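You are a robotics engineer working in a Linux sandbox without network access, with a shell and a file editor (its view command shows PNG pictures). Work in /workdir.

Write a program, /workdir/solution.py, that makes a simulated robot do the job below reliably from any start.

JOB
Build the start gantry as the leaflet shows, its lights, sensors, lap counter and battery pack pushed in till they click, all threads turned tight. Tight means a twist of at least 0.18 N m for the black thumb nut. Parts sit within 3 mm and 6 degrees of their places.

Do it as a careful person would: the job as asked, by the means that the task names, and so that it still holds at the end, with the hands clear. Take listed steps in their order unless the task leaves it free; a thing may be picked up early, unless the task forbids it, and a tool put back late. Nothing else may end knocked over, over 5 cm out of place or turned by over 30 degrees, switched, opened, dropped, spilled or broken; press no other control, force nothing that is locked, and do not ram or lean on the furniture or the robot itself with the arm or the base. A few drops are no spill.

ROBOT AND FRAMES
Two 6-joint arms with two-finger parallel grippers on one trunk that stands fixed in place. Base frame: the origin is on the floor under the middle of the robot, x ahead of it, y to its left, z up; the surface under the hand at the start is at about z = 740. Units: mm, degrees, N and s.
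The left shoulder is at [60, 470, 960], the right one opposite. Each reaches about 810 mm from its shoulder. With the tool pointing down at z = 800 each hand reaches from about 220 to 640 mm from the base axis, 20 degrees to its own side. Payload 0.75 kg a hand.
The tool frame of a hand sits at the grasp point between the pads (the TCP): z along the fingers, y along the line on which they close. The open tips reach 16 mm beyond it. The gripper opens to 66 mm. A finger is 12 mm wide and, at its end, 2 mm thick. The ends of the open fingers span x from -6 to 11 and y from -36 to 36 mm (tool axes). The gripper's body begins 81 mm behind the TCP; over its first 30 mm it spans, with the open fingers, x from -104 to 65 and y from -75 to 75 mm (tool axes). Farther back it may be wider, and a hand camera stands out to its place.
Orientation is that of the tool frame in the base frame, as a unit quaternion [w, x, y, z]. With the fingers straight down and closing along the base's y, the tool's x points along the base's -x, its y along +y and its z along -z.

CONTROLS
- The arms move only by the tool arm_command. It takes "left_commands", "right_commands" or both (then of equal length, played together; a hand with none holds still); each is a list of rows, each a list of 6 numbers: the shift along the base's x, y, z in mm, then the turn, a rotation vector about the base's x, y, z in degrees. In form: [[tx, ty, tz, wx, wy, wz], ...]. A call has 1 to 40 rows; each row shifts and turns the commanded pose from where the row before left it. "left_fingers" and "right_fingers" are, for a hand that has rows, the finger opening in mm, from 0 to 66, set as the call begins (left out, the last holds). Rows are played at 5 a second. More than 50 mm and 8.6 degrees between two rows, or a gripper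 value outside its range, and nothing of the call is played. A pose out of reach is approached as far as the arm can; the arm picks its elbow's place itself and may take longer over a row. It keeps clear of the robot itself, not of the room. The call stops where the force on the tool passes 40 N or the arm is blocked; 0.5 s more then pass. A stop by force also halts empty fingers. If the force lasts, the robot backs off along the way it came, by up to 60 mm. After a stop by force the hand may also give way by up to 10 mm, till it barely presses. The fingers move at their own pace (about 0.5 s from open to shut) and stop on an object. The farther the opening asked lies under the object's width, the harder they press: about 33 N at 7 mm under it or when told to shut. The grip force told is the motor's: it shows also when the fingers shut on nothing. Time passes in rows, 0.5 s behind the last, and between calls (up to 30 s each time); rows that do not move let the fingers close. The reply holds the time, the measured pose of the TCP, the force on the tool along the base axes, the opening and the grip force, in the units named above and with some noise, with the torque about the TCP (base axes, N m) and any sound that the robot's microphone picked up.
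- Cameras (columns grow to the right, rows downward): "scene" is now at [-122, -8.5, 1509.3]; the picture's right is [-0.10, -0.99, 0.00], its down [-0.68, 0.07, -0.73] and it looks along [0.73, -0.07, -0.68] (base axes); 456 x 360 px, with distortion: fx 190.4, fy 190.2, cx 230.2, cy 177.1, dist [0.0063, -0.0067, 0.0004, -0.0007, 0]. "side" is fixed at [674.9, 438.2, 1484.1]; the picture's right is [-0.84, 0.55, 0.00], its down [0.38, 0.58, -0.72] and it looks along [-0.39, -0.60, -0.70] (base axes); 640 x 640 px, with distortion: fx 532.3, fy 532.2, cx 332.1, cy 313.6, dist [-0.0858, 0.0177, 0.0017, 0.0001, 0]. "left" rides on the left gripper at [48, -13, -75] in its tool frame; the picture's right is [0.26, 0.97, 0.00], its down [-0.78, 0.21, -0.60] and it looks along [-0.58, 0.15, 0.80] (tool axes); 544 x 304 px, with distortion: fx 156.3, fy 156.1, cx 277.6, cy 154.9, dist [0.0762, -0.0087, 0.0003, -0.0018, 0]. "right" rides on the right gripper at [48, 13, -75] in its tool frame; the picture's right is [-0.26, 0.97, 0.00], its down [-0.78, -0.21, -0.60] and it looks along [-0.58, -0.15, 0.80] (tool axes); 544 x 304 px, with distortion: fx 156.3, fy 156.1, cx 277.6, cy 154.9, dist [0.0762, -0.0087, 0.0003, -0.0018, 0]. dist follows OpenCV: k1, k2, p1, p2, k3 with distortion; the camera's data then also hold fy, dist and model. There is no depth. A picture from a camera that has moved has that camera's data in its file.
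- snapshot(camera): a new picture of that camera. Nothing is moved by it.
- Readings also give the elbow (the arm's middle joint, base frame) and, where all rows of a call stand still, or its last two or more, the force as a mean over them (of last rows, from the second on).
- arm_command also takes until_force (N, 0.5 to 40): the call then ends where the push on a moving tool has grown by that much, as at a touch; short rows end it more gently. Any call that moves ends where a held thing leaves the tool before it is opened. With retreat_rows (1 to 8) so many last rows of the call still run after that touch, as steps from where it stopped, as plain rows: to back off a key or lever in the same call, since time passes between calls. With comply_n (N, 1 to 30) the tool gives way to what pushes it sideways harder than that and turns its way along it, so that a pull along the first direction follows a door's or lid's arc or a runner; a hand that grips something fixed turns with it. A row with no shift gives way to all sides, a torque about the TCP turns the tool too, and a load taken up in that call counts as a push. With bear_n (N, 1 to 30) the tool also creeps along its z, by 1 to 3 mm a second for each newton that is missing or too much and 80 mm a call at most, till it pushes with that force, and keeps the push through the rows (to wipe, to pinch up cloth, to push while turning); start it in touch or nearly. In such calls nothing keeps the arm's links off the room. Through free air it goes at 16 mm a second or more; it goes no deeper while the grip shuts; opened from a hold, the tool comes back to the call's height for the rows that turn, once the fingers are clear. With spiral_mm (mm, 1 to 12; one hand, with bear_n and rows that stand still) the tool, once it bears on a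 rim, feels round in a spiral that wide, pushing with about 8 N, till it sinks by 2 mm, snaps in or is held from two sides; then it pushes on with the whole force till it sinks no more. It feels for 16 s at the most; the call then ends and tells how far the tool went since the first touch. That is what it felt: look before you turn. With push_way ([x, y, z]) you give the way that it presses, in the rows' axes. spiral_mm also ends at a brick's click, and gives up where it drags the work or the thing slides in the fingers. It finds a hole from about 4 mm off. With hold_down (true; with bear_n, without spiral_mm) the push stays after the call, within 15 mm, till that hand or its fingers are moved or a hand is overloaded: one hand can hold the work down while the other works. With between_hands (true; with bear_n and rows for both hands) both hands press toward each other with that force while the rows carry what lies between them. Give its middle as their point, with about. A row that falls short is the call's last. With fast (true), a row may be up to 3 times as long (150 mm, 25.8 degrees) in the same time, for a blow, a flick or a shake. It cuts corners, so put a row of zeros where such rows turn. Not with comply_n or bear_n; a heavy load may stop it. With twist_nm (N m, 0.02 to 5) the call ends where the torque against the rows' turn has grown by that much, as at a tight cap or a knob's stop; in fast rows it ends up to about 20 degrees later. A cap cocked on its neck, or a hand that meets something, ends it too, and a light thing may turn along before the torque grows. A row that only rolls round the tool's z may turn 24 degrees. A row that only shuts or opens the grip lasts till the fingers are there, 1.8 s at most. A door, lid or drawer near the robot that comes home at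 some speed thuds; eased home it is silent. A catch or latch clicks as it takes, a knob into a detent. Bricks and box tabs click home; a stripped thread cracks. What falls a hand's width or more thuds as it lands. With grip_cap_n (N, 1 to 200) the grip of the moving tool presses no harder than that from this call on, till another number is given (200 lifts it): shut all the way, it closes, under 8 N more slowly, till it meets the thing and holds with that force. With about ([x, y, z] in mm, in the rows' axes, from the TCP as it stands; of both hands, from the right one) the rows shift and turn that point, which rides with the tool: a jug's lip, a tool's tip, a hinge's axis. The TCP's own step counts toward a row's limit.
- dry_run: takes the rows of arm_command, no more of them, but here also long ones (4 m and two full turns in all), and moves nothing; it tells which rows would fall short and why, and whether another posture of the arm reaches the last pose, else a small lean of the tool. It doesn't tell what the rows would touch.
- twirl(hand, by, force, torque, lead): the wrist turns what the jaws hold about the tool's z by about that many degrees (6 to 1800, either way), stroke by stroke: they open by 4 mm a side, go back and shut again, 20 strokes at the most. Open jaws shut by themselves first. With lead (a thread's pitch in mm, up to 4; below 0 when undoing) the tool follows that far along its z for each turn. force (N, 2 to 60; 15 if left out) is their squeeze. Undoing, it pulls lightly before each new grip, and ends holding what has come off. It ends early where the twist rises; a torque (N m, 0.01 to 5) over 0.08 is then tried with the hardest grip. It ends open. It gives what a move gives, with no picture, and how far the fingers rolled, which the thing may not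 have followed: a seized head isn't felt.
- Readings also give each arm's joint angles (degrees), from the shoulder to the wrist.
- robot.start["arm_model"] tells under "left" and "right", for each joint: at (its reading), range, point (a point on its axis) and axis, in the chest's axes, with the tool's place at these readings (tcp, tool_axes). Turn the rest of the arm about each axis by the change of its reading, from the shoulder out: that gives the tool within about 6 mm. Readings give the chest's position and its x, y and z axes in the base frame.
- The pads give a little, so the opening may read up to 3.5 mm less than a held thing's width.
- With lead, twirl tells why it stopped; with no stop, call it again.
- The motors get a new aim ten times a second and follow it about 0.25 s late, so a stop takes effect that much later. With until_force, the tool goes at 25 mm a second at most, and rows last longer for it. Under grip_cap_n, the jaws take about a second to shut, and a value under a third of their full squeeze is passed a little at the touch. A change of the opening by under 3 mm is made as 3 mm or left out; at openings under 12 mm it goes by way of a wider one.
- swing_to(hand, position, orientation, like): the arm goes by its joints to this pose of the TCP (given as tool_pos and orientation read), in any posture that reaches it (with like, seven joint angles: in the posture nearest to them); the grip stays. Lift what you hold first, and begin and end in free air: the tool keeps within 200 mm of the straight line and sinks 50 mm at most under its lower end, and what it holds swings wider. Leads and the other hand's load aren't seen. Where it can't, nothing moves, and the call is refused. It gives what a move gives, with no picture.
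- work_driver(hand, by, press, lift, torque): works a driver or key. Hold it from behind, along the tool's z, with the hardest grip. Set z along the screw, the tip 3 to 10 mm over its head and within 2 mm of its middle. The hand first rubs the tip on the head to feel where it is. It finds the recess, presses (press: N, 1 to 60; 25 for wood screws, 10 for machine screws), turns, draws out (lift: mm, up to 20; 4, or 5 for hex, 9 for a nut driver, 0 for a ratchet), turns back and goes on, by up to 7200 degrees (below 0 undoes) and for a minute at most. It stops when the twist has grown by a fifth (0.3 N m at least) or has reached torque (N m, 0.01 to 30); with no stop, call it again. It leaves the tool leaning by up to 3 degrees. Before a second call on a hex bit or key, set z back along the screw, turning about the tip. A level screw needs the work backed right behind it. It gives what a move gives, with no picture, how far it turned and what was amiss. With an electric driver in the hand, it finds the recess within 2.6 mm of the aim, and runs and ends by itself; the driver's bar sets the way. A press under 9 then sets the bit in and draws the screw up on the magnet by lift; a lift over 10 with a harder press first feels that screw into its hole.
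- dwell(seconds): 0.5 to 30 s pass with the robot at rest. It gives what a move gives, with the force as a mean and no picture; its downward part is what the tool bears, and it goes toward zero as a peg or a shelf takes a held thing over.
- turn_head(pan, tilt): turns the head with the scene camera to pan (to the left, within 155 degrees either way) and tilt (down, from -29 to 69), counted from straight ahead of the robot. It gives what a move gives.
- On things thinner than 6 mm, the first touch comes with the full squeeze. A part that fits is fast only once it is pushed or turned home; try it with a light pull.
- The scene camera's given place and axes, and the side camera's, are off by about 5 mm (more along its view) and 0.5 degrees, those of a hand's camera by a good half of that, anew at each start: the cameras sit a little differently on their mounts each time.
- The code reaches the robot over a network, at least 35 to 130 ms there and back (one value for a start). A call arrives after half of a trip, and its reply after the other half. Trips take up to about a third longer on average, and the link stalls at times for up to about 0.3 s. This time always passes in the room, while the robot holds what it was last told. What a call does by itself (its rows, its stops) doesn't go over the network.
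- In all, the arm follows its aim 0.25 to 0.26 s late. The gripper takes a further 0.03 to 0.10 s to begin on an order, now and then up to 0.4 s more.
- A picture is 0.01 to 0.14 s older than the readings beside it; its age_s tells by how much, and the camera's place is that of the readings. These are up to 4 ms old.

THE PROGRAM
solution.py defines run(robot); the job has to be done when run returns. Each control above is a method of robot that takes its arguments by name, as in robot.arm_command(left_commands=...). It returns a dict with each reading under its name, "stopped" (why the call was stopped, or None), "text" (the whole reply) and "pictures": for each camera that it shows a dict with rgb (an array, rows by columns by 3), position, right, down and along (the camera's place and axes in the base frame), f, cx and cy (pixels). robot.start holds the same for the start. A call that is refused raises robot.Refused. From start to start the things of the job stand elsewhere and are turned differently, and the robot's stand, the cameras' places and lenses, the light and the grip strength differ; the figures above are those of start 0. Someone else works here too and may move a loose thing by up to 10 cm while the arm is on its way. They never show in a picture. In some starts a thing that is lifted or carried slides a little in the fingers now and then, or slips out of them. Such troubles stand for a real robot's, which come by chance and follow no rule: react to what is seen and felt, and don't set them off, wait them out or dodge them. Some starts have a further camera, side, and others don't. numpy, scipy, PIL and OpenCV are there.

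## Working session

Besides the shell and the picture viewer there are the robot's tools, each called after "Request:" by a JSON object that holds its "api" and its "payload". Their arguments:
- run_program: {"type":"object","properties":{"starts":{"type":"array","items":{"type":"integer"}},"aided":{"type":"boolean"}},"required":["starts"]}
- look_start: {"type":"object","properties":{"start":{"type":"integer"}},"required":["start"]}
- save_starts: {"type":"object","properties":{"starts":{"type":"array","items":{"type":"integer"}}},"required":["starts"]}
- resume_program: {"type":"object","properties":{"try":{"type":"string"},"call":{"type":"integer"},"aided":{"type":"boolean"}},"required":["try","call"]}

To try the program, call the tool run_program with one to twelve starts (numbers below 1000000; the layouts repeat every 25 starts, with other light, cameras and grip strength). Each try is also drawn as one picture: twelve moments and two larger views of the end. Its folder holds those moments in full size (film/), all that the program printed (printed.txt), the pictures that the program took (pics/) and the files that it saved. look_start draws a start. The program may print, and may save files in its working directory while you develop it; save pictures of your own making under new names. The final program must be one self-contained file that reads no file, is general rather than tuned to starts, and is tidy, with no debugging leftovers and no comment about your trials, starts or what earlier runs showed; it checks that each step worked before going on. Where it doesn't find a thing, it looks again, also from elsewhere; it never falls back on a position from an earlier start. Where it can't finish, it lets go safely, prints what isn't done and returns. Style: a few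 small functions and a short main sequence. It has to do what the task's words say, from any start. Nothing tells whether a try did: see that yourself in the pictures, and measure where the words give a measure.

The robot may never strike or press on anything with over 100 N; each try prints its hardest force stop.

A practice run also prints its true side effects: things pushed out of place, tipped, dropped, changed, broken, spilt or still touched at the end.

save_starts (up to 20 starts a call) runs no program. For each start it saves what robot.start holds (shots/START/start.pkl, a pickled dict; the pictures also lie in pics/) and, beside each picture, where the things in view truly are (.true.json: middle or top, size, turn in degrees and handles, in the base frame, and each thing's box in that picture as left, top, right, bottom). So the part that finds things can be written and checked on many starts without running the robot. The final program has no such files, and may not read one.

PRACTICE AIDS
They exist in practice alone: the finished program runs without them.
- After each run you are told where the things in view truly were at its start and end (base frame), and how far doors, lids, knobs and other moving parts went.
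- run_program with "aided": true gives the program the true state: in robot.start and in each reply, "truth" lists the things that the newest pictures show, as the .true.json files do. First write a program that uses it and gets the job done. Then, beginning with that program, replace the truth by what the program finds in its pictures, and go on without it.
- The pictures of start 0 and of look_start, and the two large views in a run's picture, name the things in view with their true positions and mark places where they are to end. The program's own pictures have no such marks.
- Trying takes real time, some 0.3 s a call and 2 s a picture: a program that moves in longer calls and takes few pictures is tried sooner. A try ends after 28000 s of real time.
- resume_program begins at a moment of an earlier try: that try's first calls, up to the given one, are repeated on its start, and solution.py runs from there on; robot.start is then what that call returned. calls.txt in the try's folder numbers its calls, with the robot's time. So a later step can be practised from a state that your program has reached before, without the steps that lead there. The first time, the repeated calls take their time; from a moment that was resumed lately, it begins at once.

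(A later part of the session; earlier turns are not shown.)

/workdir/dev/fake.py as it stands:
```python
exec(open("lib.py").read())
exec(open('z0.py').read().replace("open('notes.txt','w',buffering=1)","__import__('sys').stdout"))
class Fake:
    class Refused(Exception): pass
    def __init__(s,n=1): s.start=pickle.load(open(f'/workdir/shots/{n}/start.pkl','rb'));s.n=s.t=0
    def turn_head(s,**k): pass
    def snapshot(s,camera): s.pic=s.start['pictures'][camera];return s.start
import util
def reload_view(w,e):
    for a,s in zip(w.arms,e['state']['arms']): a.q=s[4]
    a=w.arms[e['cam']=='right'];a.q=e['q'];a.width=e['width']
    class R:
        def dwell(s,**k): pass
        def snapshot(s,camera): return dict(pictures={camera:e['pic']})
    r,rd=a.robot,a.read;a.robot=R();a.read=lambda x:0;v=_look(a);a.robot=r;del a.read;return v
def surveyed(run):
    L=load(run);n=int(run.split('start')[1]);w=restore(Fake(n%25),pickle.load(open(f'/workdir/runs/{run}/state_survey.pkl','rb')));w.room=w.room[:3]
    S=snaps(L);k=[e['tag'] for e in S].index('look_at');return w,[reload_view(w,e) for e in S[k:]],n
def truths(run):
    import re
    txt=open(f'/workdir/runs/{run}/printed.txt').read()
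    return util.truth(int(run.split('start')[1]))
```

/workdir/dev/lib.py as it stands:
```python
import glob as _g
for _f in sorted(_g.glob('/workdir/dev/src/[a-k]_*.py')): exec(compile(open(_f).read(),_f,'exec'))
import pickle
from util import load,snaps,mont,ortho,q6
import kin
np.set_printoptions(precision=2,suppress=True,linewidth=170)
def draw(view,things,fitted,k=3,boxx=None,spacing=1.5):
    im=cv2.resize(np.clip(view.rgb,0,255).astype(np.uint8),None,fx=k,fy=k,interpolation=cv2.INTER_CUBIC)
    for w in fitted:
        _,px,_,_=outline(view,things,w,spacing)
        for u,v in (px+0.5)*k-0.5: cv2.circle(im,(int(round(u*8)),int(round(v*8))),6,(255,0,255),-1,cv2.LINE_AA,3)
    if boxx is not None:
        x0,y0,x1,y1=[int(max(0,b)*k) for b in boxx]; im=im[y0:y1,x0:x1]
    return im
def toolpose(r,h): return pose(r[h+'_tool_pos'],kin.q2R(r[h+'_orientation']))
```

```bash
cd /workdir/dev; cat src/e_arm.py src/a_geom.py z0.py z2.py
```

```text
# ---------------------------------------------------------------- kinematics
# These functions take and give stacks of joint angles and poses.

SIDES = dict(left=-1.0, right=1.0)
UPPER_ARM, FOREARM, HAND_LENGTH = np.array([59.6, 0, 300]), 300.0, 199.75
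LOWEST, HIGHEST = np.array([[-150, -95, 28, -166, 16, -166], [150, 64, 168, 166, 119, 166]])


def shoulder(side):
    return np.array([60, -470 * side, 960])


def chain(side, q):
    """The tool's poses, and a point on and the direction of each joint's axis."""
    frames, axes = [np.eye(3)], []
    for angles, axis in zip(np.atleast_2d(q).T, (side * Z, Y, Y, side * Z, Y, side * Z)):
        frames.append(frames[-1] @ rot(np.outer(angles, axis)))
        axes.append(frames[-1] @ axis)
    elbow = shoulder(side) + frames[2] @ UPPER_ARM
    wrist, root = elbow + FOREARM * frames[3] @ Z, shoulder(side) + 0 * elbow
    tool = pose(wrist + HAND_LENGTH * frames[6] @ Z, frames[6])
    return tool, np.stack([root, root, elbow, wrist, wrist, wrist], 1), np.stack(axes, 1)


def unchain(side, T):
    """Joint angles for the tool's poses; NaN where they are out of reach."""
    x, y, z = (T[:, :3, 3] - HAND_LENGTH * T[:, :3, 2] - shoulder(side)).T
    upper, crook = np.linalg.norm(UPPER_ARM), np.arctan2(UPPER_ARM[0], UPPER_ARM[2])
    cosine = (x * x + y * y + z * z - upper ** 2 - FOREARM ** 2) / (2 * upper * FOREARM)
    bend = np.arccos(np.clip(cosine, -1, 1))
    lift = np.arctan2(np.hypot(x, y), z) - np.arctan2(FOREARM * np.sin(bend), upper + FOREARM * np.cos(bend))
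    waist = np.arctan2(y, x)
    M = (rot(np.outer(np.degrees(waist), Z)) @ rot(np.outer(np.degrees(lift + bend), Y))).transpose(0, 2, 1) @ T[:, :3, :3]
    q = np.column_stack([side * waist, lift - crook, bend + crook, side * np.arctan2(M[:, 1, 2], M[:, 0, 2]),
                         np.arccos(np.clip(M[:, 2, 2], -1, 1)), side * np.arctan2(M[:, 2, 1], -M[:, 2, 0])])
    return np.where(cosine[:, None] < 1, np.degrees(q), np.nan)


def jacobian(side, q, point):
    """The shift of a point that rides with the tool, and the tool's turn, for a degree of each joint."""
    _, origins, axes = chain(side, q)
    return np.vstack([np.radians(np.cross(axes[0], point - origins[0])).T, axes[0].T])


def gravity(side, q):
    """The moment of the arm's own weight on each joint, in N m."""
    tool, origins, axes = chain(side, q)
    links = [((origins[:, 0] + origins[:, 2]) / 2, 2), ((origins[:, 2] + origins[:, 3]) / 2, 3),
             (tool[:, :3] @ [-10, 0, -130, 1], 6)]
    return sum((axes * np.cross(middle[:, None] - origins, -0.0078 * Z)).sum(2) * (np.arange(6) < borne_by)
               for middle, borne_by in links)


# ---------------------------------------------------------------- the arms

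MOUNTS = dict(left=pose([48.2, -12.7, -74.6], rot([-31.13, -23.98, 72.42])),
              right=pose([48.2, 12.7, -74.6], rot([-25.67, -33.36, 100.78])))
DROOP = np.array([0.3, 0.157, 0.118, 1.0, 0.44, 1.0])  # degrees that a joint sinks under its command for each N m
PLAY = np.array([0.1, 0.18, 0.2, 0.05, 0.07, 0.05])    # degrees that a command leads before the joint's friction yields
GRIND = np.array([0, 0.08, 0.05, 0, 0.17, 0])          # and more of them for each N m
GIVE = np.array([0.7, 0.28, 0.2, 1.2, 0.4, 4.0])       # degrees that a joint gives way for each N m of a push


class Flaws:
    """How an arm differs from its readings: joint zeros, sag, the place of its foot and its camera's seat."""

    SPREAD = np.r_[1.2, 0.7, 0.7, 3, 3, 3, 0.01, 0.1, 0.15, 0.7, 0.7, 0.7, 14, 12, 4, 2, 2, 4, 0.3, 0.3, 0.3]

    def __init__(self, name, values=np.zeros(21)):
        self.side, self.values = SIDES[name], values
        self.zeros, self.sag, self.foot = values[:6], values[6:12], values[12:15]
        self.mount = MOUNTS[name] @ pose(values[15:18], rot(values[18:]))

    def tools(self, q):
        return pose(self.foot) @ chain(self.side, q + self.zeros + self.sag * gravity(self.side, q))[0]

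    def joints(self, tools):
        q = unchain(self.side, pose(-self.foot) @ tools.reshape(-1, 4, 4)) - self.zeros
        return q - self.sag * gravity(self.side, np.nan_to_num(q))


class Arm:
    """One arm. `aim` is its commanded pose where that is known, `grip` the pose of the held part in the tool's frame."""

    def __init__(self, world, name):
        self.world, self.robot, self.name, self.side = world, world.robot, name, SIDES[name]
        self.flaws, self.aim, self.held, self.grip = Flaws(name), None, None, None
        self.way, self.trim, self.trims, self.clicked = 0, 0, 0, False
        self.read(self.robot.start)

    def read(self, reply):
        """Take in a reply; the tool's pose refines the coarsely rounded joint angles."""
        q = np.delete(np.array(reply[self.name + '_joint angles'], float), 2)
        turn = Rotation.from_quat(np.roll(reply[self.name + '_orientation'], -1)).as_matrix()
        told, weights = pose(reply[self.name + '_tool_pos'], turn), np.repeat([0.4, 0.7], 3)
        J = jacobian(self.side, q, told[:3, 3]) * weights[:, None]
        self.q = q + np.linalg.solve(J.T @ J + np.eye(6), J.T @ (weights * difference(told, chain(self.side, q)[0][0])))
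        self.width, self.force = reply[self.name + '_grip_width'], np.array(reply[self.name + '_force'])
        self.moment = np.array(reply[self.name + '_moment'])
        self.clicked |= bool(re.search('heard.*(snap|click)', reply['text']))
        if self.held and self.width < 12:
            part, self.held, self.aim = self.held, None, None
            part.T = self.tool @ self.grip
            raise Lost(part)
        return reply

    @property
    def tool(self):
        return self.flaws.tools(self.q[None])[0]

    def command(self, rows, **options):
        try:
            reply = self.robot.arm_command(**{self.name + '_commands': np.asarray(rows).tolist()}, **options)
        except self.robot.Refused as refusal:
            raise Trouble(str(refusal)) from refusal
        if self.read(reply)['stopped'] or 'out of reach' in reply['text']:
            self.aim = None
            raise Stopped(reply['stopped'] or f'the {self.name} arm falls short')

    def fingers(self, opening, rows=3):
        if self.aim is None:
            self.relax()
        self.command(np.zeros((rows, 6)), **{self.name + '_fingers': float(np.clip(opening, 0, 66))})

    def eased(self, q, way=0):
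        """The commands that bring the joints to q as they move that way, or let them hang there at rest."""
        moments = gravity(self.side, q)
        return q - DROOP * moments + way * (PLAY + GRIND * np.abs(moments)) + self.trim

    def relax(self):
        """Stop pushing and hang where the arm is. This makes the commanded pose known, too."""
        aim, self.aim = chain(self.side, self.eased(self.q))[0][0], chain(self.side, self.q)[0][0]
        turn = np.roll(Rotation.from_matrix(aim[:3, :3]).as_quat(), 1)
        with suppress(self.robot.Refused):
            reply = self.robot.swing_to(hand=self.name, position=aim[:3, 3].tolist(), orientation=turn.tolist(),
                                        like=np.insert(self.q, 2, 0).tolist())
            if not self.read(reply)['stopped']:
                self.aim = aim
        if self.aim is not aim: NOTE('** relax failed')

    def play(self, commands, **options):
        """Send joint commands as rows, split where they are too long, and see that the arm keeps up."""
        if self.aim is None:
            self.relax()
        aims = [self.aim]
        for goal in chain(self.side, commands)[0]:
            step = difference(goal, aims[-1])
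            parts = int(max(np.linalg.norm(step[:3]) / 45, np.linalg.norm(step[3:]) / 8.4)) + 1
            aims += list(nudged(aims[-1], np.outer(np.arange(1, parts + 1) / parts, step)))
        for first in range(0, len(aims) - 1, 40):
            batch = np.array(aims[first:first + 41])
            self.command(difference(batch[1:], batch[:-1]), **options)
            self.aim = batch[-1]
            lag = difference(chain(self.side, self.eased(self.q))[0][0], self.aim)
            if np.linalg.norm(lag * [1, 1, 1, 4, 4, 4]) > 36 + 2.5 * max(self.force[2], 0):
                self.aim = None
                raise Stopped(f'the {self.name} arm is held back')

    def follow(self, path, **options):
        """Move through joint angles, each joint's command leading by its play."""
        steps = np.diff(np.vstack([self.q, path]), axis=0)
        commands = self.eased(path, np.where(np.abs(steps) > 0.02, np.sign(steps), 0))
        self.play(np.vstack([commands, commands[-1]]), **options)

    def between(self, start, goal, pace=1.0):
        """Joint angles from start to goal in steps that fit into rows, slowing down at the end."""
        tools = chain(self.side, np.linspace(start, goal, 21))[0]
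        steps = difference(tools[1:], tools[:-1]).reshape(-1, 2, 3)
        count = int(20 * (np.linalg.norm(steps, axis=2) / [32, 6]).max() / pace) + 1
        shares = np.r_[np.arange(1, count), count - 0.3, count] / count
        return start + np.outer(shares, goal - start)
import re
from contextlib import suppress

import cv2
import numpy as np
from scipy.optimize import least_squares
from scipy.spatial import ConvexHull
from scipy.spatial.transform import Rotation

# ---------------------------------------------------------------- geometry
# A pose is a 4x4 matrix, or a stack of them; lengths are in mm and angles in degrees.

X, Y, Z = np.eye(3)


def unit(v):
    return np.asarray(v, float) / (np.linalg.norm(v, axis=-1, keepdims=True) + 1e-12)


def rot(vector):
    return Rotation.from_rotvec(np.array(vector, float), degrees=True).as_matrix()


def grid(*ranges):
    return np.stack(np.meshgrid(*ranges, indexing='ij'), -1).astype(float)


def rotvec(R):
    return Rotation.from_matrix(np.array(R[..., :3, :3])).as_rotvec(degrees=True)


def angle(a, b):
    return float(np.degrees(np.arccos(np.clip(unit(a) @ unit(b), -1, 1))))


def wrap(a, period=360.0):
    return (a + period / 2) % period - period / 2


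def heading(v):
    return float(np.degrees(np.arctan2(v[1], v[0])))


def level(azimuth):
    return rot(azimuth * Z) @ X


def align(a, b):
    """The shortest turn that takes direction a to direction b."""
    return rot(unit(np.cross(a, b) + 1e-6 * Y) * angle(a, b))


def pose(p=(0, 0, 0), R=np.eye(3)):
    T = np.zeros(np.broadcast_shapes(np.shape(p)[:-1], np.shape(R)[:-2]) + (4, 4))
    T[..., :3, :3], T[..., :3, 3], T[..., 3, 3] = R, p, 1
    return T


def inv(T):
    return np.linalg.inv(T)


def apply(T, points):
    return np.asarray(points) @ T[..., :3, :3].swapaxes(-1, -2) + (T[:, None, :3, 3] if T.ndim > 2 else T[:3, 3])


def shifted(T, shift):
    return pose(T[..., :3, 3] + shift, T[..., :3, :3])


def nudged(T, step):
    """T shifted by step[:3] and turned by step[3:] about its own origin, in the outer axes."""
    return pose(T[..., :3, 3] + step[..., :3], rot(step[..., 3:]) @ T[..., :3, :3])


def difference(A, B):
    """The step that nudges B onto A."""
    return np.concatenate([A[..., :3, 3] - B[..., :3, 3], rotvec(A[..., :3, :3] @ B[..., :3, :3].swapaxes(-1, -2))], -1)

import pickle,time,os,traceback
np.set_printoptions(precision=2,suppress=True,linewidth=170)
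TMAX=3500;LOG=[];NOTES=open('notes.txt','w',buffering=1);CLOCK=[None]
def save(): pickle.dump(LOG,open('log.pkl','wb'))
def state(w):
    return dict(bounds=w.bounds,room=w.room and [s.points for s,_ in w.room],fixed=[t.T for t in(w.base,w.holder,w.leaflet)],parts=[(p.T,p.seat) for p in w.parts],
      arms=[(a.flaws.values,a.aim,None if a.held is None else w.parts.index(a.held),a.grip,a.q,a.width) for a in w.arms],failures=list(w.failures))
def restore(robot,d):
    w=World(robot);w.bounds=d['bounds'];w.room=[(Shape(Solid(p,'white'),dots=20),pose()) for p in d['room']];w.failures=list(d.get('failures',[]))
    for t,T in zip((w.base,w.holder,w.leaflet),d['fixed']): t.T=T
    for p,(T,s) in zip(w.parts,d['parts']): p.T,p.seat=T,s
    for a,(v,aim,h,g,q,wd) in zip(w.arms,d['arms']): a.flaws=Flaws(a.name,v);a.aim=aim;a.held=None if h is None else w.parts[h];a.grip=g;a.q=q;a.width=wd
    return w
class Spy:
    def __init__(s,r): s.r,s.start,s.Refused,s.n,s.t=r,r.start,r.Refused,0,0;CLOCK[0]=s
    def __getattr__(s,k):
        def f(**kw):
            s.n+=1;o=getattr(s.r,k)(**kw);s.t=o.get('t',s.t)
            if s.t>TMAX: raise RuntimeError('time cap')
            if k=='snapshot': s.pic=o['pictures'][kw['camera']];s.truth=o.get('truth');kw['camera']=='scene' and LOG.append(dict(kind='scene',pic=s.pic))
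            elif k!='dry_run':
                for l in o['text'].split('\n'):
                    if not l.startswith(('left_','right_','t:','chest','head','truth')) and l.strip() and 'joints allow' not in l and 'stops so far' not in l: NOTE('      ||',l[:160])
            return o
        return f
_look=look
def look(arm):
    v=_look(arm);v.index=sum(e['kind']=='snap' for e in LOG);f=__import__('sys')._getframe(1);tag=f.f_code.co_name
    if tag not in('look_at','calibrate'): NOTE(' #',v.index,'call',arm.robot.n,'t',arm.robot.t)
    LOG.append(dict(kind='snap',cam=arm.name,tag=tag,pic={k:x for k,x in arm.robot.pic.items() if k!='rgb'},call=arm.robot.n,q=arm.q,width=arm.width,state=state(arm.world),t=arm.robot.t,truth=arm.robot.truth,seat=f.f_locals.get('seat')));return v
_cmd=Arm.command
def _logged(a,rows,**k):
    q0,aim=a.q,a.aim
    try: return _cmd(a,rows,**k)
    finally:
        if aim is not None:
            for row in np.asarray(rows,float): aim=nudged(aim,row)
        by=[f.name for f in traceback.extract_stack()[-5:-1]]
        LOG.append(dict(kind='cmd',arm=a.name,q0=q0,q=a.q,aim=aim,n=len(rows),F=a.force,M=a.moment,stop=a.aim is None,k=k,t=a.robot.t,w=a.width,call=a.robot.n,by=by))
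        if aim is not None and ('travel' in by or 'glide' in by):
            d=difference(chain(a.side,a.eased(a.q))[0][0],aim)
            if np.linalg.norm(d[:3])>25: NOTE('      * lag',a.name,d,a.q.round(),'t',a.robot.t)
Arm.command=_logged
def checkpoint(w,name):
    pickle.dump(state(w),open(f'state_{name}.pkl','wb'));NOTE('CHECKPOINT',name,'call',w.robot.n,'t',w.robot.t,'cpu %.0f'%time.process_time());save()
def run(robot):
    try: main(Spy(robot))
    except Exception: NOTES.write(traceback.format_exc());print(traceback.format_exc()[-600:])
    finally: save()
def NOTE(*a):
    s=' '.join(str('%.2f'%x if isinstance(x,(float,np.floating)) else np.round(x,1).tolist() if isinstance(x,np.ndarray) else x) for x in a)
    NOTES.write(s+'\n')
    if s.startswith('**'): print(s[:90],CLOCK[0] and CLOCK[0].t)
def SAY(*a): NOTE('**',*a)
import fcntl,ctypes,gc
_find=find
def find(world,parts,near=None):
    f=None
    while near is None and f is None:
        fs=[open(f'/tmp/sem{i}','w') for i in range(4)]
        for g in fs:
            try: fcntl.flock(g,fcntl.LOCK_EX|fcntl.LOCK_NB);f=g;break
            except OSError: pass
        if f is None: __import__('select').select([],[],[],3)
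    try: return _find(world,parts,near)
    finally:
        gc.collect();ctypes.CDLL('libc.so.6').malloc_trim(0)
        if f: f.close()
def main(robot):
    w=World(robot)
    e=persist(w,get_ready);checkpoint(w,'0')
    if e: return SAY('FAILED',e)
    job(w,0)
def job(w,first):
    for i,step in list(enumerate(STEPS))[first:]:
        e=persist(w,install,*step)
        if e: SAY('FAILED',i,e);break
        checkpoint(w,str(i+1))
    persist(w,clear_away)
```

```bash
cd /workdir/dev; cat seg.sh; ls /workdir/runs | tail -15; ./seg.sh 027_start184 2 | cut -c1-170 | grep -v 'settle\|locate' | head -150
```

```text
#!/bin/bash
# seg.sh RUN k : the notes of step k (between checkpoints k-1 and k)
awk -v k=$2 '/^CHECKPOINT/{n=$2+1; if($2==k) print; next} (n+0)==k' /workdir/runs/$1/notes.txt
026_start164
026_start166
026_start169
027_start183
027_start184
027_start185
027_start186
027_start188
027_start190
027_start192
027_start193
027_start195
027_start196
027_start197
027_start198
plan post 4.52 left 22 [255.0, -42.0, 740.0]
 # 34 call 145 t 304.00
pick post left lean 15.24 0.63 1.02 [-0.5, 0.3, -0.3, 0.3, 0.2, -0.8]
  miss [-0.3, 0.4, -0.4, 0.2, 0.3, -0.0]
  miss [0.2, 0.2, 0.1, -0.1, 0.1, 0.1]
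  width 20.90 22
plan post 3.89 left 21.90 [255.0, -42.0, 740.0]
** TROUBLE the post is not where it was 
  found post [(0.85, 1, 207, -57, 752)]
plan post 2.84 right 22 None
 # 38 call 173 t 365.30
pick post right lean 60.09 0.11 -0.06 [-0.8, -1.6, 43.0, 34.3, -83.3, -0.9]
** TROUBLE the post is not where it was 
  found post [(0.34, 0, 230, -110, 795), (0.83, 1, 206, -57, 751)]
plan post 2.88 right 22 None
 # 42 call 192 t 413.20
pick post right lean 29.96 0.53 0.75 [1.8, -0.2, 0.7, 0.0, 0.1, 0.0]
  miss [1.2, 1.0, -0.1, 0.3, -0.1, -0.1]
  miss [2.4, 3.0, 1.2, 0.7, -0.4, -0.2]
  width 20.90 22
plan post 1.15 right 21.90 None
 # 43 call 204 t 440.50
  grip [0.24, 0.42] [8.4, 0.2, -7.8, -0.0, 19.5, -0.3]
  gantry 0.84 [-0.5, -0.7, 0.4, -0.1, 0.1, 0.0]
  aim [16.8, -1.2, 58.2] 61.86 [-0.6, -19.4, -0.1] [0.3, 0.0, -1.8]
 # 44 call 208 t 448.20
  grip [0.78, 0.47] [4.2, -0.2, -3.7, 0.4, 3.0, 0.3]
  gantry 0.91 [0.5, -0.0, 0.1, -0.0, 0.1, 0.0]
  aim [3.1, 0.7, 29.3] 29.88 [0.2, -2.9, 0.3] [0.6, 1.0, 0.8]
  probe [0.1, -0.5, 5.8, -0.5, -1.1, 0.7] [-5.0, -3.8, 13.6]
  wiggled [5.6, -0.4, 5.1, 0.0, -1.0, 0.1] [1.5, 1.1, 9.5]
 # 45 call 212 t 456.90
  grip [0.36, 0.43] [1.2, -0.3, -1.3, -0.1, -10.1, -0.5]
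  gantry 0.89 [-0.1, 0.1, -0.4, 0.0, 0.2, 0.1]
  aim [-1.0, -0.1, 20.9] 22.67 [-0.1, 9.1, 0.4] [1.6, 0.2, 9.6]
 # 46 call 215 t 462.20
  grip [0.53, 0.49] [-0.4, 0.4, -1.1, -0.3, -1.6, -0.3]
  gantry 0.92 [-0.4, -0.3, -0.1, -0.1, 0.2, -0.1]
  aim [-2.3, 0.1, 23.2] 23.54 [0.3, 1.6, 0.2] [1.8, 0.8, 2.5]
  probe [2.7, 1.1, 7.6, -0.4, -0.9, 0.7] [-6.0, -6.4, 11.7]
  wiggled [5.0, 0.7, 7.4, 0.1, -1.1, -0.1] [-3.3, -4.3, 9.0]
 # 47 call 220 t 473.20
  grip [0.39, 0.5] [2.9, 0.2, -2.6, 0.4, -1.1, 0.2]
  gantry 0.88 [0.3, 0.2, -0.2, -0.0, 0.1, -0.0]
  aim [4.9, 0.7, 24.6] 24.71 [0.4, -0.0, 0.0] [-2.5, -3.6, 7.7]
 # 48 call 223 t 478.20
  grip [0.61, 0.44] [-0.1, -0.1, 0.2, 0.1, -0.0, 0.1]
  gantry 0.87 [-0.1, -0.1, -0.2, -0.0, 0.2, -0.0]
  aim [1.4, -0.3, 24.5] 24.53 [-0.1, -0.1, -0.2] [-4.4, -4.2, 5.1]
  probe [6.0, 1.0, 10.1, -0.2, -1.6, 0.3] [-4.8, -5.3, 15.4]
  wiggled [8.1, 0.8, 9.9, 0.2, -1.5, -0.3] [-1.8, -2.6, 10.7]
 # 49 call 227 t 486.90
  grip [0.33, 0.5] [0.8, -0.0, 0.5, -0.5, -9.3, -0.2]
  gantry 0.84 [0.2, 0.3, -0.1, -0.0, 0.1, 0.1]
  aim [5.4, 0.7, 23.8] 25.33 [0.0, 7.9, -0.6] [-0.6, -2.8, 10.7]
 # 50 call 231 t 494.50
  grip [0.59, 0.39] [-1.2, 0.8, -3.3, -0.2, -3.3, -0.8]
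  gantry 0.89 [-0.5, -0.2, -0.2, -0.0, 0.1, -0.1]
  aim [-6.7, -1.6, 24.6] 25.35 [-0.7, 3.3, 0.4] [-4.8, -3.8, 6.2]
  probe [5.1, 0.5, 10.0, -0.4, -1.5, 0.3] [-4.9, -5.5, 17.4]
  wiggled [7.3, 0.2, 9.8, 0.3, -1.5, -0.3] [-1.4, -3.6, 12.4]
 # 51 call 237 t 507.90
  grip [0.62, 0.52] [2.0, -0.5, 1.1, 0.4, -2.2, 0.7]
  gantry 0.85 [0.1, 0.2, -0.4, -0.0, 0.1, 0.0]
  aim [7.3, 1.3, 24.7] 25.01 [1.1, 0.5, -0.2] [-2.1, -4.0, 13.8]
 # 52 call 240 t 512.50
  grip [0.65, 0.55] [-0.2, -0.1, 0.6, -0.4, -0.1, -0.1]
  gantry 0.84 [-0.2, -0.2, -0.4, -0.1, 0.1, -0.0]
  aim [0.5, 1.8, 24.5] 24.52 [-0.1, 0.1, -0.2] [-4.6, -5.2, 6.4]
  probe [4.2, 2.2, 10.4, -0.0, -1.7, 0.4] [-5.0, -5.8, 15.7]
  wiggled [7.0, 1.9, 10.0, 0.5, -2.0, 0.1] [-1.9, -2.3, 11.8]
 # 53 call 244 t 521.30
  grip [0.61, 0.55] [0.5, -0.1, -0.4, 0.2, -5.8, 0.2]
  gantry 0.84 [0.1, 0.2, -0.6, -0.0, 0.1, 0.0]
  aim [4.6, 3.9, 24.4] 25.28 [0.8, 3.8, 0.4] [0.7, -0.5, 9.6]
 # 54 call 249 t 531.30
  grip [0.62, 0.54] [-0.1, -0.0, 0.2, -0.1, -0.2, -0.1]
  gantry 0.82 [-0.2, -0.2, -0.7, 0.0, 0.2, -0.1]
  aim [-1.0, 1.9, 26.1] 26.25 [-0.9, -0.0, 0.8] [-9.3, -8.0, 20.8]
      || stopped in row 4 (right hand): the force on the tool passed its limit at 40 N (the readings are from after the stop); the commanded pose is now the measured one
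** TROUBLE stopped in row 4 (right hand): the force on the tool passed its limit at 40 N (the readings are from after the stop); the commanded pose is now the measured on
plan post 6.85 right 22.10 [217.5, -88.5, 751.0]
 # 55 call 259 t 555.70
  grip [0.44, 0.4] [0.7, -0.1, -0.2, 0.1, 1.2, 0.5]
  down [-0.5, 0.4, -0.5, 0.3, 0.1, -0.0]
plan post 2.94 right 22 None
 # 56 call 269 t 570.30
pick post right lean 30.22 0.47 0.32 [0.0, -0.3, -0.1, 0.2, 0.1, -0.0]
** TROUBLE the post is not where it was 
  found post [(0.78, 0, 239, -109, 751), (0.78, 0, 247, -117, 751), (0.74, 0, 233, -104, 751), (0.26, 0, 258, -180, 793), (0.51, 0, 249, -119, 752), (0.27, 0, 207, -98, 7
  found post [(0.89, 1, 239, -109, 752)]
plan post 2.85 right 22 None
 # 61 call 290 t 625.80
pick post right lean 29.92 0.49 0.71 [-0.5, -0.5, -0.2, 0.3, -0.2, 0.1]
  miss [3.5, 2.6, 1.8, 0.8, -0.9, -0.1]
  miss [3.9, 2.9, 1.4, 0.6, -0.8, -0.3]
  width 20.90 22
plan post 1.17 right 21.90 None
 # 62 call 302 t 650.70
  grip [0.48, 0.37] [-0.1, 0.2, 0.4, 0.7, 1.2, 0.3]
  gantry 0.82 [0.3, -0.3, 0.5, -0.2, 0.0, 0.0]
  aim [1.6, -0.9, 42.3] 42.64 [0.7, -1.1, 0.3] [0.7, 0.9, -1.8]
 # 63 call 306 t 658.10
  grip [0.49, 0.37] [0.1, 0.1, -0.4, -0.1, -0.2, -0.3]
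  gantry 0.88 [0.2, 0.5, 0.1, -0.0, 0.1, -0.0]
  aim [-0.5, -0.3, 24.1] 24.27 [-0.5, -0.2, 0.1] [-2.0, -1.2, 1.0]
  probe [-0.2, 2.0, 0.9, 0.5, -0.1, 0.3] [-1.4, -1.1, 1.8]
 # 64 call 311 t 667.60
  grip [0.46, 0.31] [-0.0, -0.1, 0.1, 0.0, 0.1, 0.0]
  gantry 0.87 [-0.1, -0.2, 0.1, -0.1, 0.1, 0.0]
  aim [0.3, 3.0, 13.9] 14.05 [0.6, -0.1, 0.3] [-0.3, -1.4, 2.0]
  feed 7.97 [-0.0, 1.1, 0.9, 0.3, -0.1, 0.1] [-1.8, -2.6, 2.1]
  feed 2.98 [-0.5, 0.9, 0.1, 0.1, -0.1, 0.3] [-2.1, -2.3, 4.0]
  feed -2.00 [-0.4, 1.1, 3.8, -0.2, -0.5, 0.5] [-5.1, -4.5, 8.3]
  wiggled [2.0, 2.5, 3.7, 0.3, -1.0, 0.2] [-0.2, 0.1, 2.9]
 # 65 call 317 t 678.10
  grip [0.47, 0.34] [-0.7, -0.1, 0.4, -0.1, -3.2, -0.4]
  gantry 0.84 [-0.0, 0.1, -0.1, -0.0, 0.1, 0.0]
  aim [-0.4, 2.4, 1.4] 1.88 [-0.1, 2.3, 0.3] [-1.0, -1.6, 3.4]
 # 66 call 322 t 684.70
  gantry 0.80 [0.3, 0.2, 0.6, -0.1, 0.1, -0.0]
  left 0.43 [-0.0, 0.7, 3.4, 2.2, -0.4, 0.5]
** TROUBLE the post is not home 
plan post 0.30 right 22 None
 # 67 call 329 t 697.10
pick post right lean 12.39 0.30 -0.18 [2.1, 1.3, -1.4, 0.4, 0.7, -3.9]
** TROUBLE the post is not where it was 
  found post [(0.28, 0, 517, -157, 752), (0.43, 0, 510, -232, 793), (0.16, 0, 460, -186, 792), (0.3, 0, 508, -152, 751), (0.37, 0, 577, -150, 751), (0.67, 0, 589, -121, 7
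  found post [(0.28, 0, 517, -157, 752), (0.43, 0, 510, -232, 793), (0.16, 0, 460, -186, 792), (0.3, 0, 508, -152, 751), (0.48, 0, 474, -100, 794), (0.18, 0, 431, -140, 7
  found post [(0.22, 0, 512, -209, 751), (0.38, 0, 508, -232, 792), (0.31, 0, 477, -41, 749), (0.5, 0, 577, -156, 752), (0.23, 0, 495, -161, 752), (0.28, 0, 338, -114, 75
  found post [(0.3, 0, 515, -213, 751), (0.5, 0, 519, -368, 750), (0.36, 0, 511, -499, 749), (0.26, 0, 341, -112, 753), (0.51, 0, 569, -377, 751), (0.27, 0, 515, -398, 75
  found post [(0.26, 0, 509, -252, 750), (0.31, 0, 518, -499, 750), (0.36, 0, 527, -377, 750), (0.19, 0, 339, -119, 748), (0.34, 0, 533, -345, 750), (0.22, 0, 337, -99, 7
  found post [(0.27, 0, 544, -219, 751), (0.49, 0, 526, -505, 747), (0.32, 0, 515, -392, 752), (0.37, 0, 525, -428, 749), (0.31, 0, 514, -403, 750), (0.25, 0, 527, -362, 
  found post [(0.27, 0, 544, -219, 751), (0.37, 0, 564, -526, 751), (0.32, 0, 516, -376, 750), (0.36, 0, 527, -413, 749), (0.29, 0, 565, -402, 752), (0.25, 0, 527, -362, 
** TROUBLE not found: post 
  found post [(0.17, 0, 512, -172, 751), (0.45, 0, 207, -490, 793), (0.39, 0, 201, -182, 793), (0.42, 0, 169, -409, 751), (0.55, 0, 570, -109, 793), (0.2, 0, 505, -192, 7
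  found post [(0.22, 0, 479, -186, 751), (0.45, 0, 207, -490, 793), (0.39, 0, 201, -182, 793), (0.42, 0, 169, -409, 751), (0.34, 0, 557, -117, 792), (0.42, 0, 200, -365, 
  found post [(0.22, 0, 479, -186, 751), (0.45, 0, 207, -490, 793), (0.24, 0, 530, -269, 752), (0.39, 0, 201, -182, 793), (0.42, 0, 169, -409, 751), (0.42, 0, 200, -365, 
  found post [(0.22, 0, 479, -186, 751), (0.25, 0, 164, -349, 751), (0.45, 0, 180, -114, 751), (0.25, 0, 134, -500, 752), (0.24, 0, 530, -269, 752), (0.26, 0, 149, -370, 
  found post [(0.18, 0, 487, -154, 749), (0.29, 0, 542, -570, 751), (0.25, 0, 551, -473, 749), (0.34, 0, 573, -296, 751), (0.32, 0, 542, -412, 751), (0.35, 0, 599, -139, 
  found post [(0.27, 0, 520, -206, 750), (0.35, 0, 554, -566, 751), (0.3, 0, 537, -207, 794), (0.02, 0, 472, -243, 750), (0.27, 0, 558, -290, 751), (0.23, 0, 598, -140, 7
** TROUBLE not found: post 
** FAILED 1 not found: post
```

```bash
cd /workdir/dev; cat ov.py tr.py; python3 tr.py 027_start184 post 33 68 | cut -c1-200
```

```text
"""ov.py RUN k idx... : overlays of the snaps (negative k: no overlay)"""
exec(open("fake.py").read())
import sys
run=sys.argv[1];k=float(sys.argv[2]);L=load(run);S=snaps(L);n=int(run.split('start')[1])
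if len(sys.argv)<4: print([(i,e['tag'],e['cam'][0]) for i,e in enumerate(S)]);sys.exit()
def NOTE(*a): pass
ims=[]
for i in map(int,sys.argv[3:]):
    e=S[i];w=restore(Fake(n%25),e['state']);v=reload_view(w,e);a=w.arms[e['cam']=='right'];th=[]
    if a.held: check_grip(a,v);th=[(a.held.shape,a.held.T)]
    if e['tag'] in('take_aim','slide_in','tighten'):
        try: B=sight_gantry(a,v,apply(inv(w.base.T),a.tool[:3,3]-20*Z))
        except Trouble: B=w.base.T
        w.base.T=B
        for p in w.parts:
            if p.seat is not None: p.T=B@p.seat
    sc=seen_by(v,th+w.things())+v.fingers;K=abs(k)
    ims.append(draw(v,sc,range(len(sc)) if k>0 else [],K,(190,50,370,220) if K>3.5 else (90,0,454,304) if K>2 else None,2.5))
mont(ims,3 if K>3.5 else 2,'../v/a.png',labels=sys.argv[3:])
import pickle,sys
L=pickle.load(open(f'/workdir/runs/{sys.argv[1]}/log.pkl','rb'));S=[e for e in L if e['kind']=='snap']
for i in range(int(sys.argv[3]),int(sys.argv[4])+1):
    t=S[i]['truth'] or [];t=t if isinstance(t,list) else t.get('things',t)
    print(i,S[i]['tag'],[{k:v for k,v in x.items() if k not in('box','name','handles')} for x in t if any(s in x['name'] for s in sys.argv[2].split(','))])
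33 inspect [{'centre': [536.0, 128.0, 793.0], 'size': [22.0, 22.0, 106.0], 'yaw': -111.0, 'tilt': 0, 'foot_top_z': [740.0, 846.0]}, {'centre': [460.0, 85.0, 799.0], 'size': [22.0, 22.0, 106.0], 'yaw':
34 pick [{'centre': [536.0, 128.0, 793.0], 'size': [22.0, 22.0, 106.0], 'yaw': -111.0, 'tilt': 0, 'foot_top_z': [740.0, 846.0]}, {'centre': [460.0, 85.0, 799.0], 'size': [22.0, 22.0, 106.0], 'yaw': -9
35 look_at [{'centre': [205.0, -62.0, 751.0], 'size': [22.0, 22.0, 106.0], 'yaw': -66.0, 'tilt': 90, 'foot_top_z': [740.0, 762.0]}, {'centre': [460.0, 85.0, 799.0], 'size': [22.0, 22.0, 106.0], 'yaw':
36 look_at [{'centre': [205.0, -62.0, 751.0], 'size': [22.0, 22.0, 106.0], 'yaw': -66.0, 'tilt': 90, 'foot_top_z': [740.0, 762.0]}, {'centre': [460.0, 85.0, 799.0], 'size': [22.0, 22.0, 106.0], 'yaw':
37 look_at [{'centre': [205.0, -62.0, 751.0], 'size': [22.0, 22.0, 106.0], 'yaw': -66.0, 'tilt': 90, 'foot_top_z': [740.0, 762.0]}, {'centre': [460.0, 85.0, 799.0], 'size': [22.0, 22.0, 106.0], 'yaw':
38 pick [{'centre': [205.0, -62.0, 751.0], 'size': [22.0, 22.0, 106.0], 'yaw': -66.0, 'tilt': 90, 'foot_top_z': [740.0, 762.0]}, {'centre': [460.0, 85.0, 799.0], 'size': [22.0, 22.0, 106.0], 'yaw': -9
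39 look_at [{'centre': [205.0, -62.0, 751.0], 'size': [22.0, 22.0, 106.0], 'yaw': -66.0, 'tilt': 90, 'foot_top_z': [740.0, 762.0]}, {'centre': [460.0, 85.0, 799.0], 'size': [22.0, 22.0, 106.0], 'yaw':
40 look_at [{'centre': [205.0, -62.0, 751.0], 'size': [22.0, 22.0, 106.0], 'yaw': -66.0, 'tilt': 90, 'foot_top_z': [740.0, 762.0]}, {'centre': [460.0, 85.0, 799.0], 'size': [22.0, 22.0, 106.0], 'yaw':
41 look_at [{'centre': [205.0, -62.0, 751.0], 'size': [22.0, 22.0, 106.0], 'yaw': -66.0, 'tilt': 90, 'foot_top_z': [740.0, 762.0]}, {'centre': [460.0, 85.0, 799.0], 'size': [22.0, 22.0, 106.0], 'yaw':
42 pick [{'centre': [205.0, -62.0, 751.0], 'size': [22.0, 22.0, 106.0], 'yaw': -66.0, 'tilt': 90, 'foot_top_z': [740.0, 762.0]}, {'centre': [460.0, 85.0, 799.0], 'size': [22.0, 22.0, 106.0], 'yaw': -9
43 take_aim [{'centre': [465.0, -216.0, 841.0], 'size': [22.0, 22.0, 106.0], 'yaw': -90.0, 'tilt': 156, 'foot_top_z': [788.0, 894.0]}, {'centre': [460.0, 85.0, 799.0], 'size': [22.0, 22.0, 106.0], 'ya
44 take_aim [{'centre': [461.0, -215.0, 808.0], 'size': [22.0, 22.0, 106.0], 'yaw': -90.0, 'tilt': 176, 'foot_top_z': [755.0, 862.0]}, {'centre': [460.0, 85.0, 799.0], 'size': [22.0, 22.0, 106.0], 'ya
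45 take_aim [{'centre': [463.0, -216.0, 799.0], 'size': [22.0, 22.0, 106.0], 'yaw': -90.0, 'tilt': 173, 'foot_top_z': [745.0, 853.0]}, {'centre': [460.0, 85.0, 799.0], 'size': [22.0, 22.0, 106.0], 'ya
46 take_aim [{'centre': [459.0, -215.0, 801.0], 'size': [22.0, 22.0, 106.0], 'yaw': -90.0, 'tilt': 178, 'foot_top_z': [748.0, 854.0]}, {'centre': [460.0, 85.0, 799.0], 'size': [22.0, 22.0, 106.0], 'ya
47 take_aim [{'centre': [465.0, -214.0, 799.0], 'size': [22.0, 22.0, 106.0], 'yaw': -90.0, 'tilt': 180, 'foot_top_z': [746.0, 852.0]}, {'centre': [460.0, 85.0, 799.0], 'size': [22.0, 22.0, 106.0], 'ya
48 take_aim [{'centre': [461.0, -215.0, 799.0], 'size': [22.0, 22.0, 106.0], 'yaw': -91.0, 'tilt': 179, 'foot_top_z': [746.0, 852.0]}, {'centre': [460.0, 85.0, 799.0], 'size': [22.0, 22.0, 106.0], 'ya
49 take_aim [{'centre': [468.0, -214.0, 799.0], 'size': [22.0, 22.0, 106.0], 'yaw': -91.0, 'tilt': 173, 'foot_top_z': [745.0, 853.0]}, {'centre': [460.0, 85.0, 799.0], 'size': [22.0, 22.0, 106.0], 'ya
50 take_aim [{'centre': [458.0, -216.0, 799.0], 'size': [22.0, 22.0, 106.0], 'yaw': -90.0, 'tilt': 179, 'foot_top_z': [746.0, 852.0]}, {'centre': [460.0, 85.0, 799.0], 'size': [22.0, 22.0, 106.0], 'ya
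51 take_aim [{'centre': [467.0, -214.0, 799.0], 'size': [22.0, 22.0, 106.0], 'yaw': -90.0, 'tilt': 179, 'foot_top_z': [746.0, 852.0]}, {'centre': [460.0, 85.0, 799.0], 'size': [22.0, 22.0, 106.0], 'ya
52 take_aim [{'centre': [460.0, -213.0, 799.0], 'size': [22.0, 22.0, 106.0], 'yaw': -90.0, 'tilt': 179, 'foot_top_z': [746.0, 852.0]}, {'centre': [460.0, 85.0, 799.0], 'size': [22.0, 22.0, 106.0], 'ya
53 take_aim [{'centre': [466.0, -211.0, 799.0], 'size': [22.0, 22.0, 106.0], 'yaw': -90.0, 'tilt': 175, 'foot_top_z': [745.0, 853.0]}, {'centre': [460.0, 85.0, 799.0], 'size': [22.0, 22.0, 106.0], 'ya
54 take_aim [{'centre': [458.0, -213.0, 801.0], 'size': [22.0, 22.0, 106.0], 'yaw': -89.0, 'tilt': 179, 'foot_top_z': [747.0, 854.0]}, {'centre': [460.0, 85.0, 799.0], 'size': [22.0, 22.0, 106.0], 'ya
55 set_down [{'centre': [239.0, -112.0, 782.0], 'size': [22.0, 22.0, 106.0], 'yaw': -134.0, 'tilt': 90, 'foot_top_z': [771.0, 793.0]}, {'centre': [460.0, 85.0, 799.0], 'size': [22.0, 22.0, 106.0], 'ya
56 pick [{'centre': [238.0, -111.0, 751.0], 'size': [22.0, 22.0, 106.0], 'yaw': -134.0, 'tilt': 90, 'foot_top_z': [740.0, 762.0]}, {'centre': [460.0, 85.0, 799.0], 'size': [22.0, 22.0, 106.0], 'yaw': 
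57 look_at [{'centre': [238.0, -111.0, 751.0], 'size': [22.0, 22.0, 106.0], 'yaw': -134.0, 'tilt': 90, 'foot_top_z': [740.0, 762.0]}, {'centre': [460.0, 85.0, 799.0], 'size': [22.0, 22.0, 106.0], 'yaw
58 look_at [{'centre': [238.0, -111.0, 751.0], 'size': [22.0, 22.0, 106.0], 'yaw': -134.0, 'tilt': 90, 'foot_top_z': [740.0, 762.0]}, {'centre': [460.0, 85.0, 799.0], 'size': [22.0, 22.0, 106.0], 'yaw
59 look_at [{'centre': [238.0, -111.0, 751.0], 'size': [22.0, 22.0, 106.0], 'yaw': -134.0, 'tilt': 90, 'foot_top_z': [740.0, 762.0]}, {'centre': [460.0, 85.0, 799.0], 'size': [22.0, 22.0, 106.0], 'yaw
60 look_at [{'centre': [238.0, -111.0, 751.0], 'size': [22.0, 22.0, 106.0], 'yaw': -134.0, 'tilt': 90, 'foot_top_z': [740.0, 762.0]}, {'centre': [460.0, 85.0, 799.0], 'size': [22.0, 22.0, 106.0], 'yaw
61 pick [{'centre': [238.0, -111.0, 751.0], 'size': [22.0, 22.0, 106.0], 'yaw': -134.0, 'tilt': 90, 'foot_top_z': [740.0, 762.0]}, {'centre': [460.0, 85.0, 799.0], 'size': [22.0, 22.0, 106.0], 'yaw': 
62 take_aim [{'centre': [460.0, -216.0, 840.0], 'size': [22.0, 22.0, 106.0], 'yaw': -90.0, 'tilt': 179, 'foot_top_z': [786.0, 893.0]}, {'centre': [460.0, 85.0, 799.0], 'size': [22.0, 22.0, 106.0], 'ya
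63 take_aim [{'centre': [459.0, -215.0, 821.0], 'size': [22.0, 22.0, 106.0], 'yaw': -90.0, 'tilt': 178, 'foot_top_z': [767.0, 874.0]}, {'centre': [460.0, 85.0, 799.0], 'size': [22.0, 22.0, 106.0], 'ya
64 take_aim [{'centre': [460.0, -212.0, 811.0], 'size': [22.0, 22.0, 106.0], 'yaw': -90.0, 'tilt': 178, 'foot_top_z': [757.0, 864.0]}, {'centre': [460.0, 85.0, 799.0], 'size': [22.0, 22.0, 106.0], 'ya
65 take_aim [{'centre': [461.0, -212.0, 799.0], 'size': [22.0, 22.0, 106.0], 'yaw': -90.0, 'tilt': 177, 'foot_top_z': [745.0, 853.0]}, {'centre': [460.0, 85.0, 799.0], 'size': [22.0, 22.0, 106.0], 'ya
66 inspect [{'centre': [500.0, -210.0, 780.0], 'size': [22.0, 22.0, 106.0], 'yaw': -90.0, 'tilt': 113, 'foot_top_z': [750.0, 811.0]}, {'centre': [460.0, 85.0, 799.0], 'size': [22.0, 22.0, 106.0], 'yaw
67 pick [{'centre': [500.0, -210.0, 780.0], 'size': [22.0, 22.0, 106.0], 'yaw': -90.0, 'tilt': 113, 'foot_top_z': [750.0, 811.0]}, {'centre': [460.0, 85.0, 799.0], 'size': [22.0, 22.0, 106.0], 'yaw': 
68 look_at [{'centre': [500.0, -210.0, 780.0], 'size': [22.0, 22.0, 106.0], 'yaw': -90.0, 'tilt': 113, 'foot_top_z': [750.0, 811.0]}, {'centre': [460.0, 85.0, 799.0], 'size': [22.0, 22.0, 106.0], 'yaw
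```

```bash
cd /workdir/dev; cat fake.py; grep -n 'locate post' /workdir/runs/027_start184/notes.txt | head -20 | cut -c1-200; python3 ov.py 027_start184 -2.5 35 36 37 42 43 62
```

```text
exec(open("lib.py").read())
exec(open('z0.py').read().replace("open('notes.txt','w',buffering=1)","__import__('sys').stdout"))
class Fake:
    class Refused(Exception): pass
    def __init__(s,n=1): s.start=pickle.load(open(f'/workdir/shots/{n}/start.pkl','rb'));s.n=s.t=0
    def turn_head(s,**k): pass
    def snapshot(s,camera): s.pic=s.start['pictures'][camera];return s.start
import util
def reload_view(w,e):
    for a,s in zip(w.arms,e['state']['arms']): a.q=s[4]
    a=w.arms[e['cam']=='right'];a.q=e['q'];a.width=e['width']
    class R:
        def dwell(s,**k): pass
        def snapshot(s,camera): return dict(pictures={camera:e['pic']})
    r,rd=a.robot,a.read;a.robot=R();a.read=lambda x:0;v=_look(a);a.robot=r;del a.read;return v
def surveyed(run):
    L=load(run);n=int(run.split('start')[1]);w=restore(Fake(n%25),pickle.load(open(f'/workdir/runs/{run}/state_survey.pkl','rb')));w.room=w.room[:3]
    S=snaps(L);k=[e['tag'] for e in S].index('look_at');return w,[reload_view(w,e) for e in S[k:]],n
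def truths(run):
    import re
    txt=open(f'/workdir/runs/{run}/printed.txt').read()
    return util.truth(int(run.split('start')[1]))
19:    locate post 4 [1.2, 0.1, -0.0, 0.1, -0.1, -0.1] [0.1, -0.0, 0.1, -0.1, -0.1]
20:    locate post 4 [1.2, -0.0, 0.0, -0.1, -0.0, 0.0] [-0.0, 0.0, -0.1, -0.0, 0.0]
76:    locate post 3 [0.8, 0.3, 0.2, 0.2, 0.1, 0.2] [0.2, 0.2, 0.1, 0.2]
82:    locate post 2 [0.3, 0.3, 0.0, -0.1, 0.0, -0.1] [0.3, 0.0, -0.1, 0.0, -0.1]
83:    locate post 3 [0.8, 0.3, 0.3, 0.3, 0.1, 0.1] [0.3, 0.3, 0.3, 0.1, 0.1]
178:    locate post 3 [0.8, 0.3, 0.2, 0.2, 0.2, 0.2] [0.2, 0.2, 0.2, 0.2]
179:    locate post 3 [0.8, 0.4, 0.2, 0.2, 0.2, 0.0] [0.4, 0.2, 0.2, 0.2, 0.0]
180:    locate post 3 [0.7, 0.5, 0.4, 0.3, 0.2, 0.2] [0.5, 0.4, 0.2, 0.2]
181:    locate post 1 [0.3, 0.0, 0.2, -0.1, -0.0, -0.2] [0.0, 0.2, -0.1, -0.0, -0.2]
182:    locate post 2 [0.4, 0.5, 0.1, 0.1, -0.1, -0.1] [0.4, 0.1, 0.1, -0.1, -0.1]
183:    locate post 3 [0.2, 0.3, 0.2, -0.0, 0.1, -0.0] [0.2, 0.2, -0.0, 0.1, -0.0]
184:    locate post 1 [0.4, 0.2, 0.3, 0.2, -0.1, 0.3] [0.2, 0.3, 0.2, -0.1, 0.3]
185:    locate post 1 [0.4, 0.4, 0.3, 0.3, 0.1, 0.3] [0.4, 0.3, 0.3, 0.1, 0.3]
187:    locate post 4 [0.9, 0.2, 0.3, 0.2, 0.2, 0.2] [0.2, 0.2, 0.2, 0.2]
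231:    locate post 3 [0.3, 0.3, 0.1, 0.2, 0.1, 0.1] [0.3, 0.1, 0.2, 0.1, 0.1]
232:    locate post 3 [0.4, 0.3, 0.2, 0.1, 0.3, -0.1] [0.3, 0.2, 0.1, 0.3, -0.1]
233:    locate post 2 [0.2, 0.0, 0.1, -0.1, 0.1, -0.0] [0.0, 0.1, -0.1, 0.1, -0.0]
234:    locate post 3 [0.2, 0.3, 0.3, 0.2, 0.2, 0.2] [0.2, 0.2, 0.2, 0.2]
235:    locate post 2 [0.4, 0.1, 0.1, 0.2, 0.4, 0.1] [0.4, 0.1, 0.1, 0.2, 0.1]
236:    locate post 3 [0.7, 0.3, 0.1, 0.0, 0.1, 0.2] [0.3, 0.1, 0.0, 0.1, 0.2]
```

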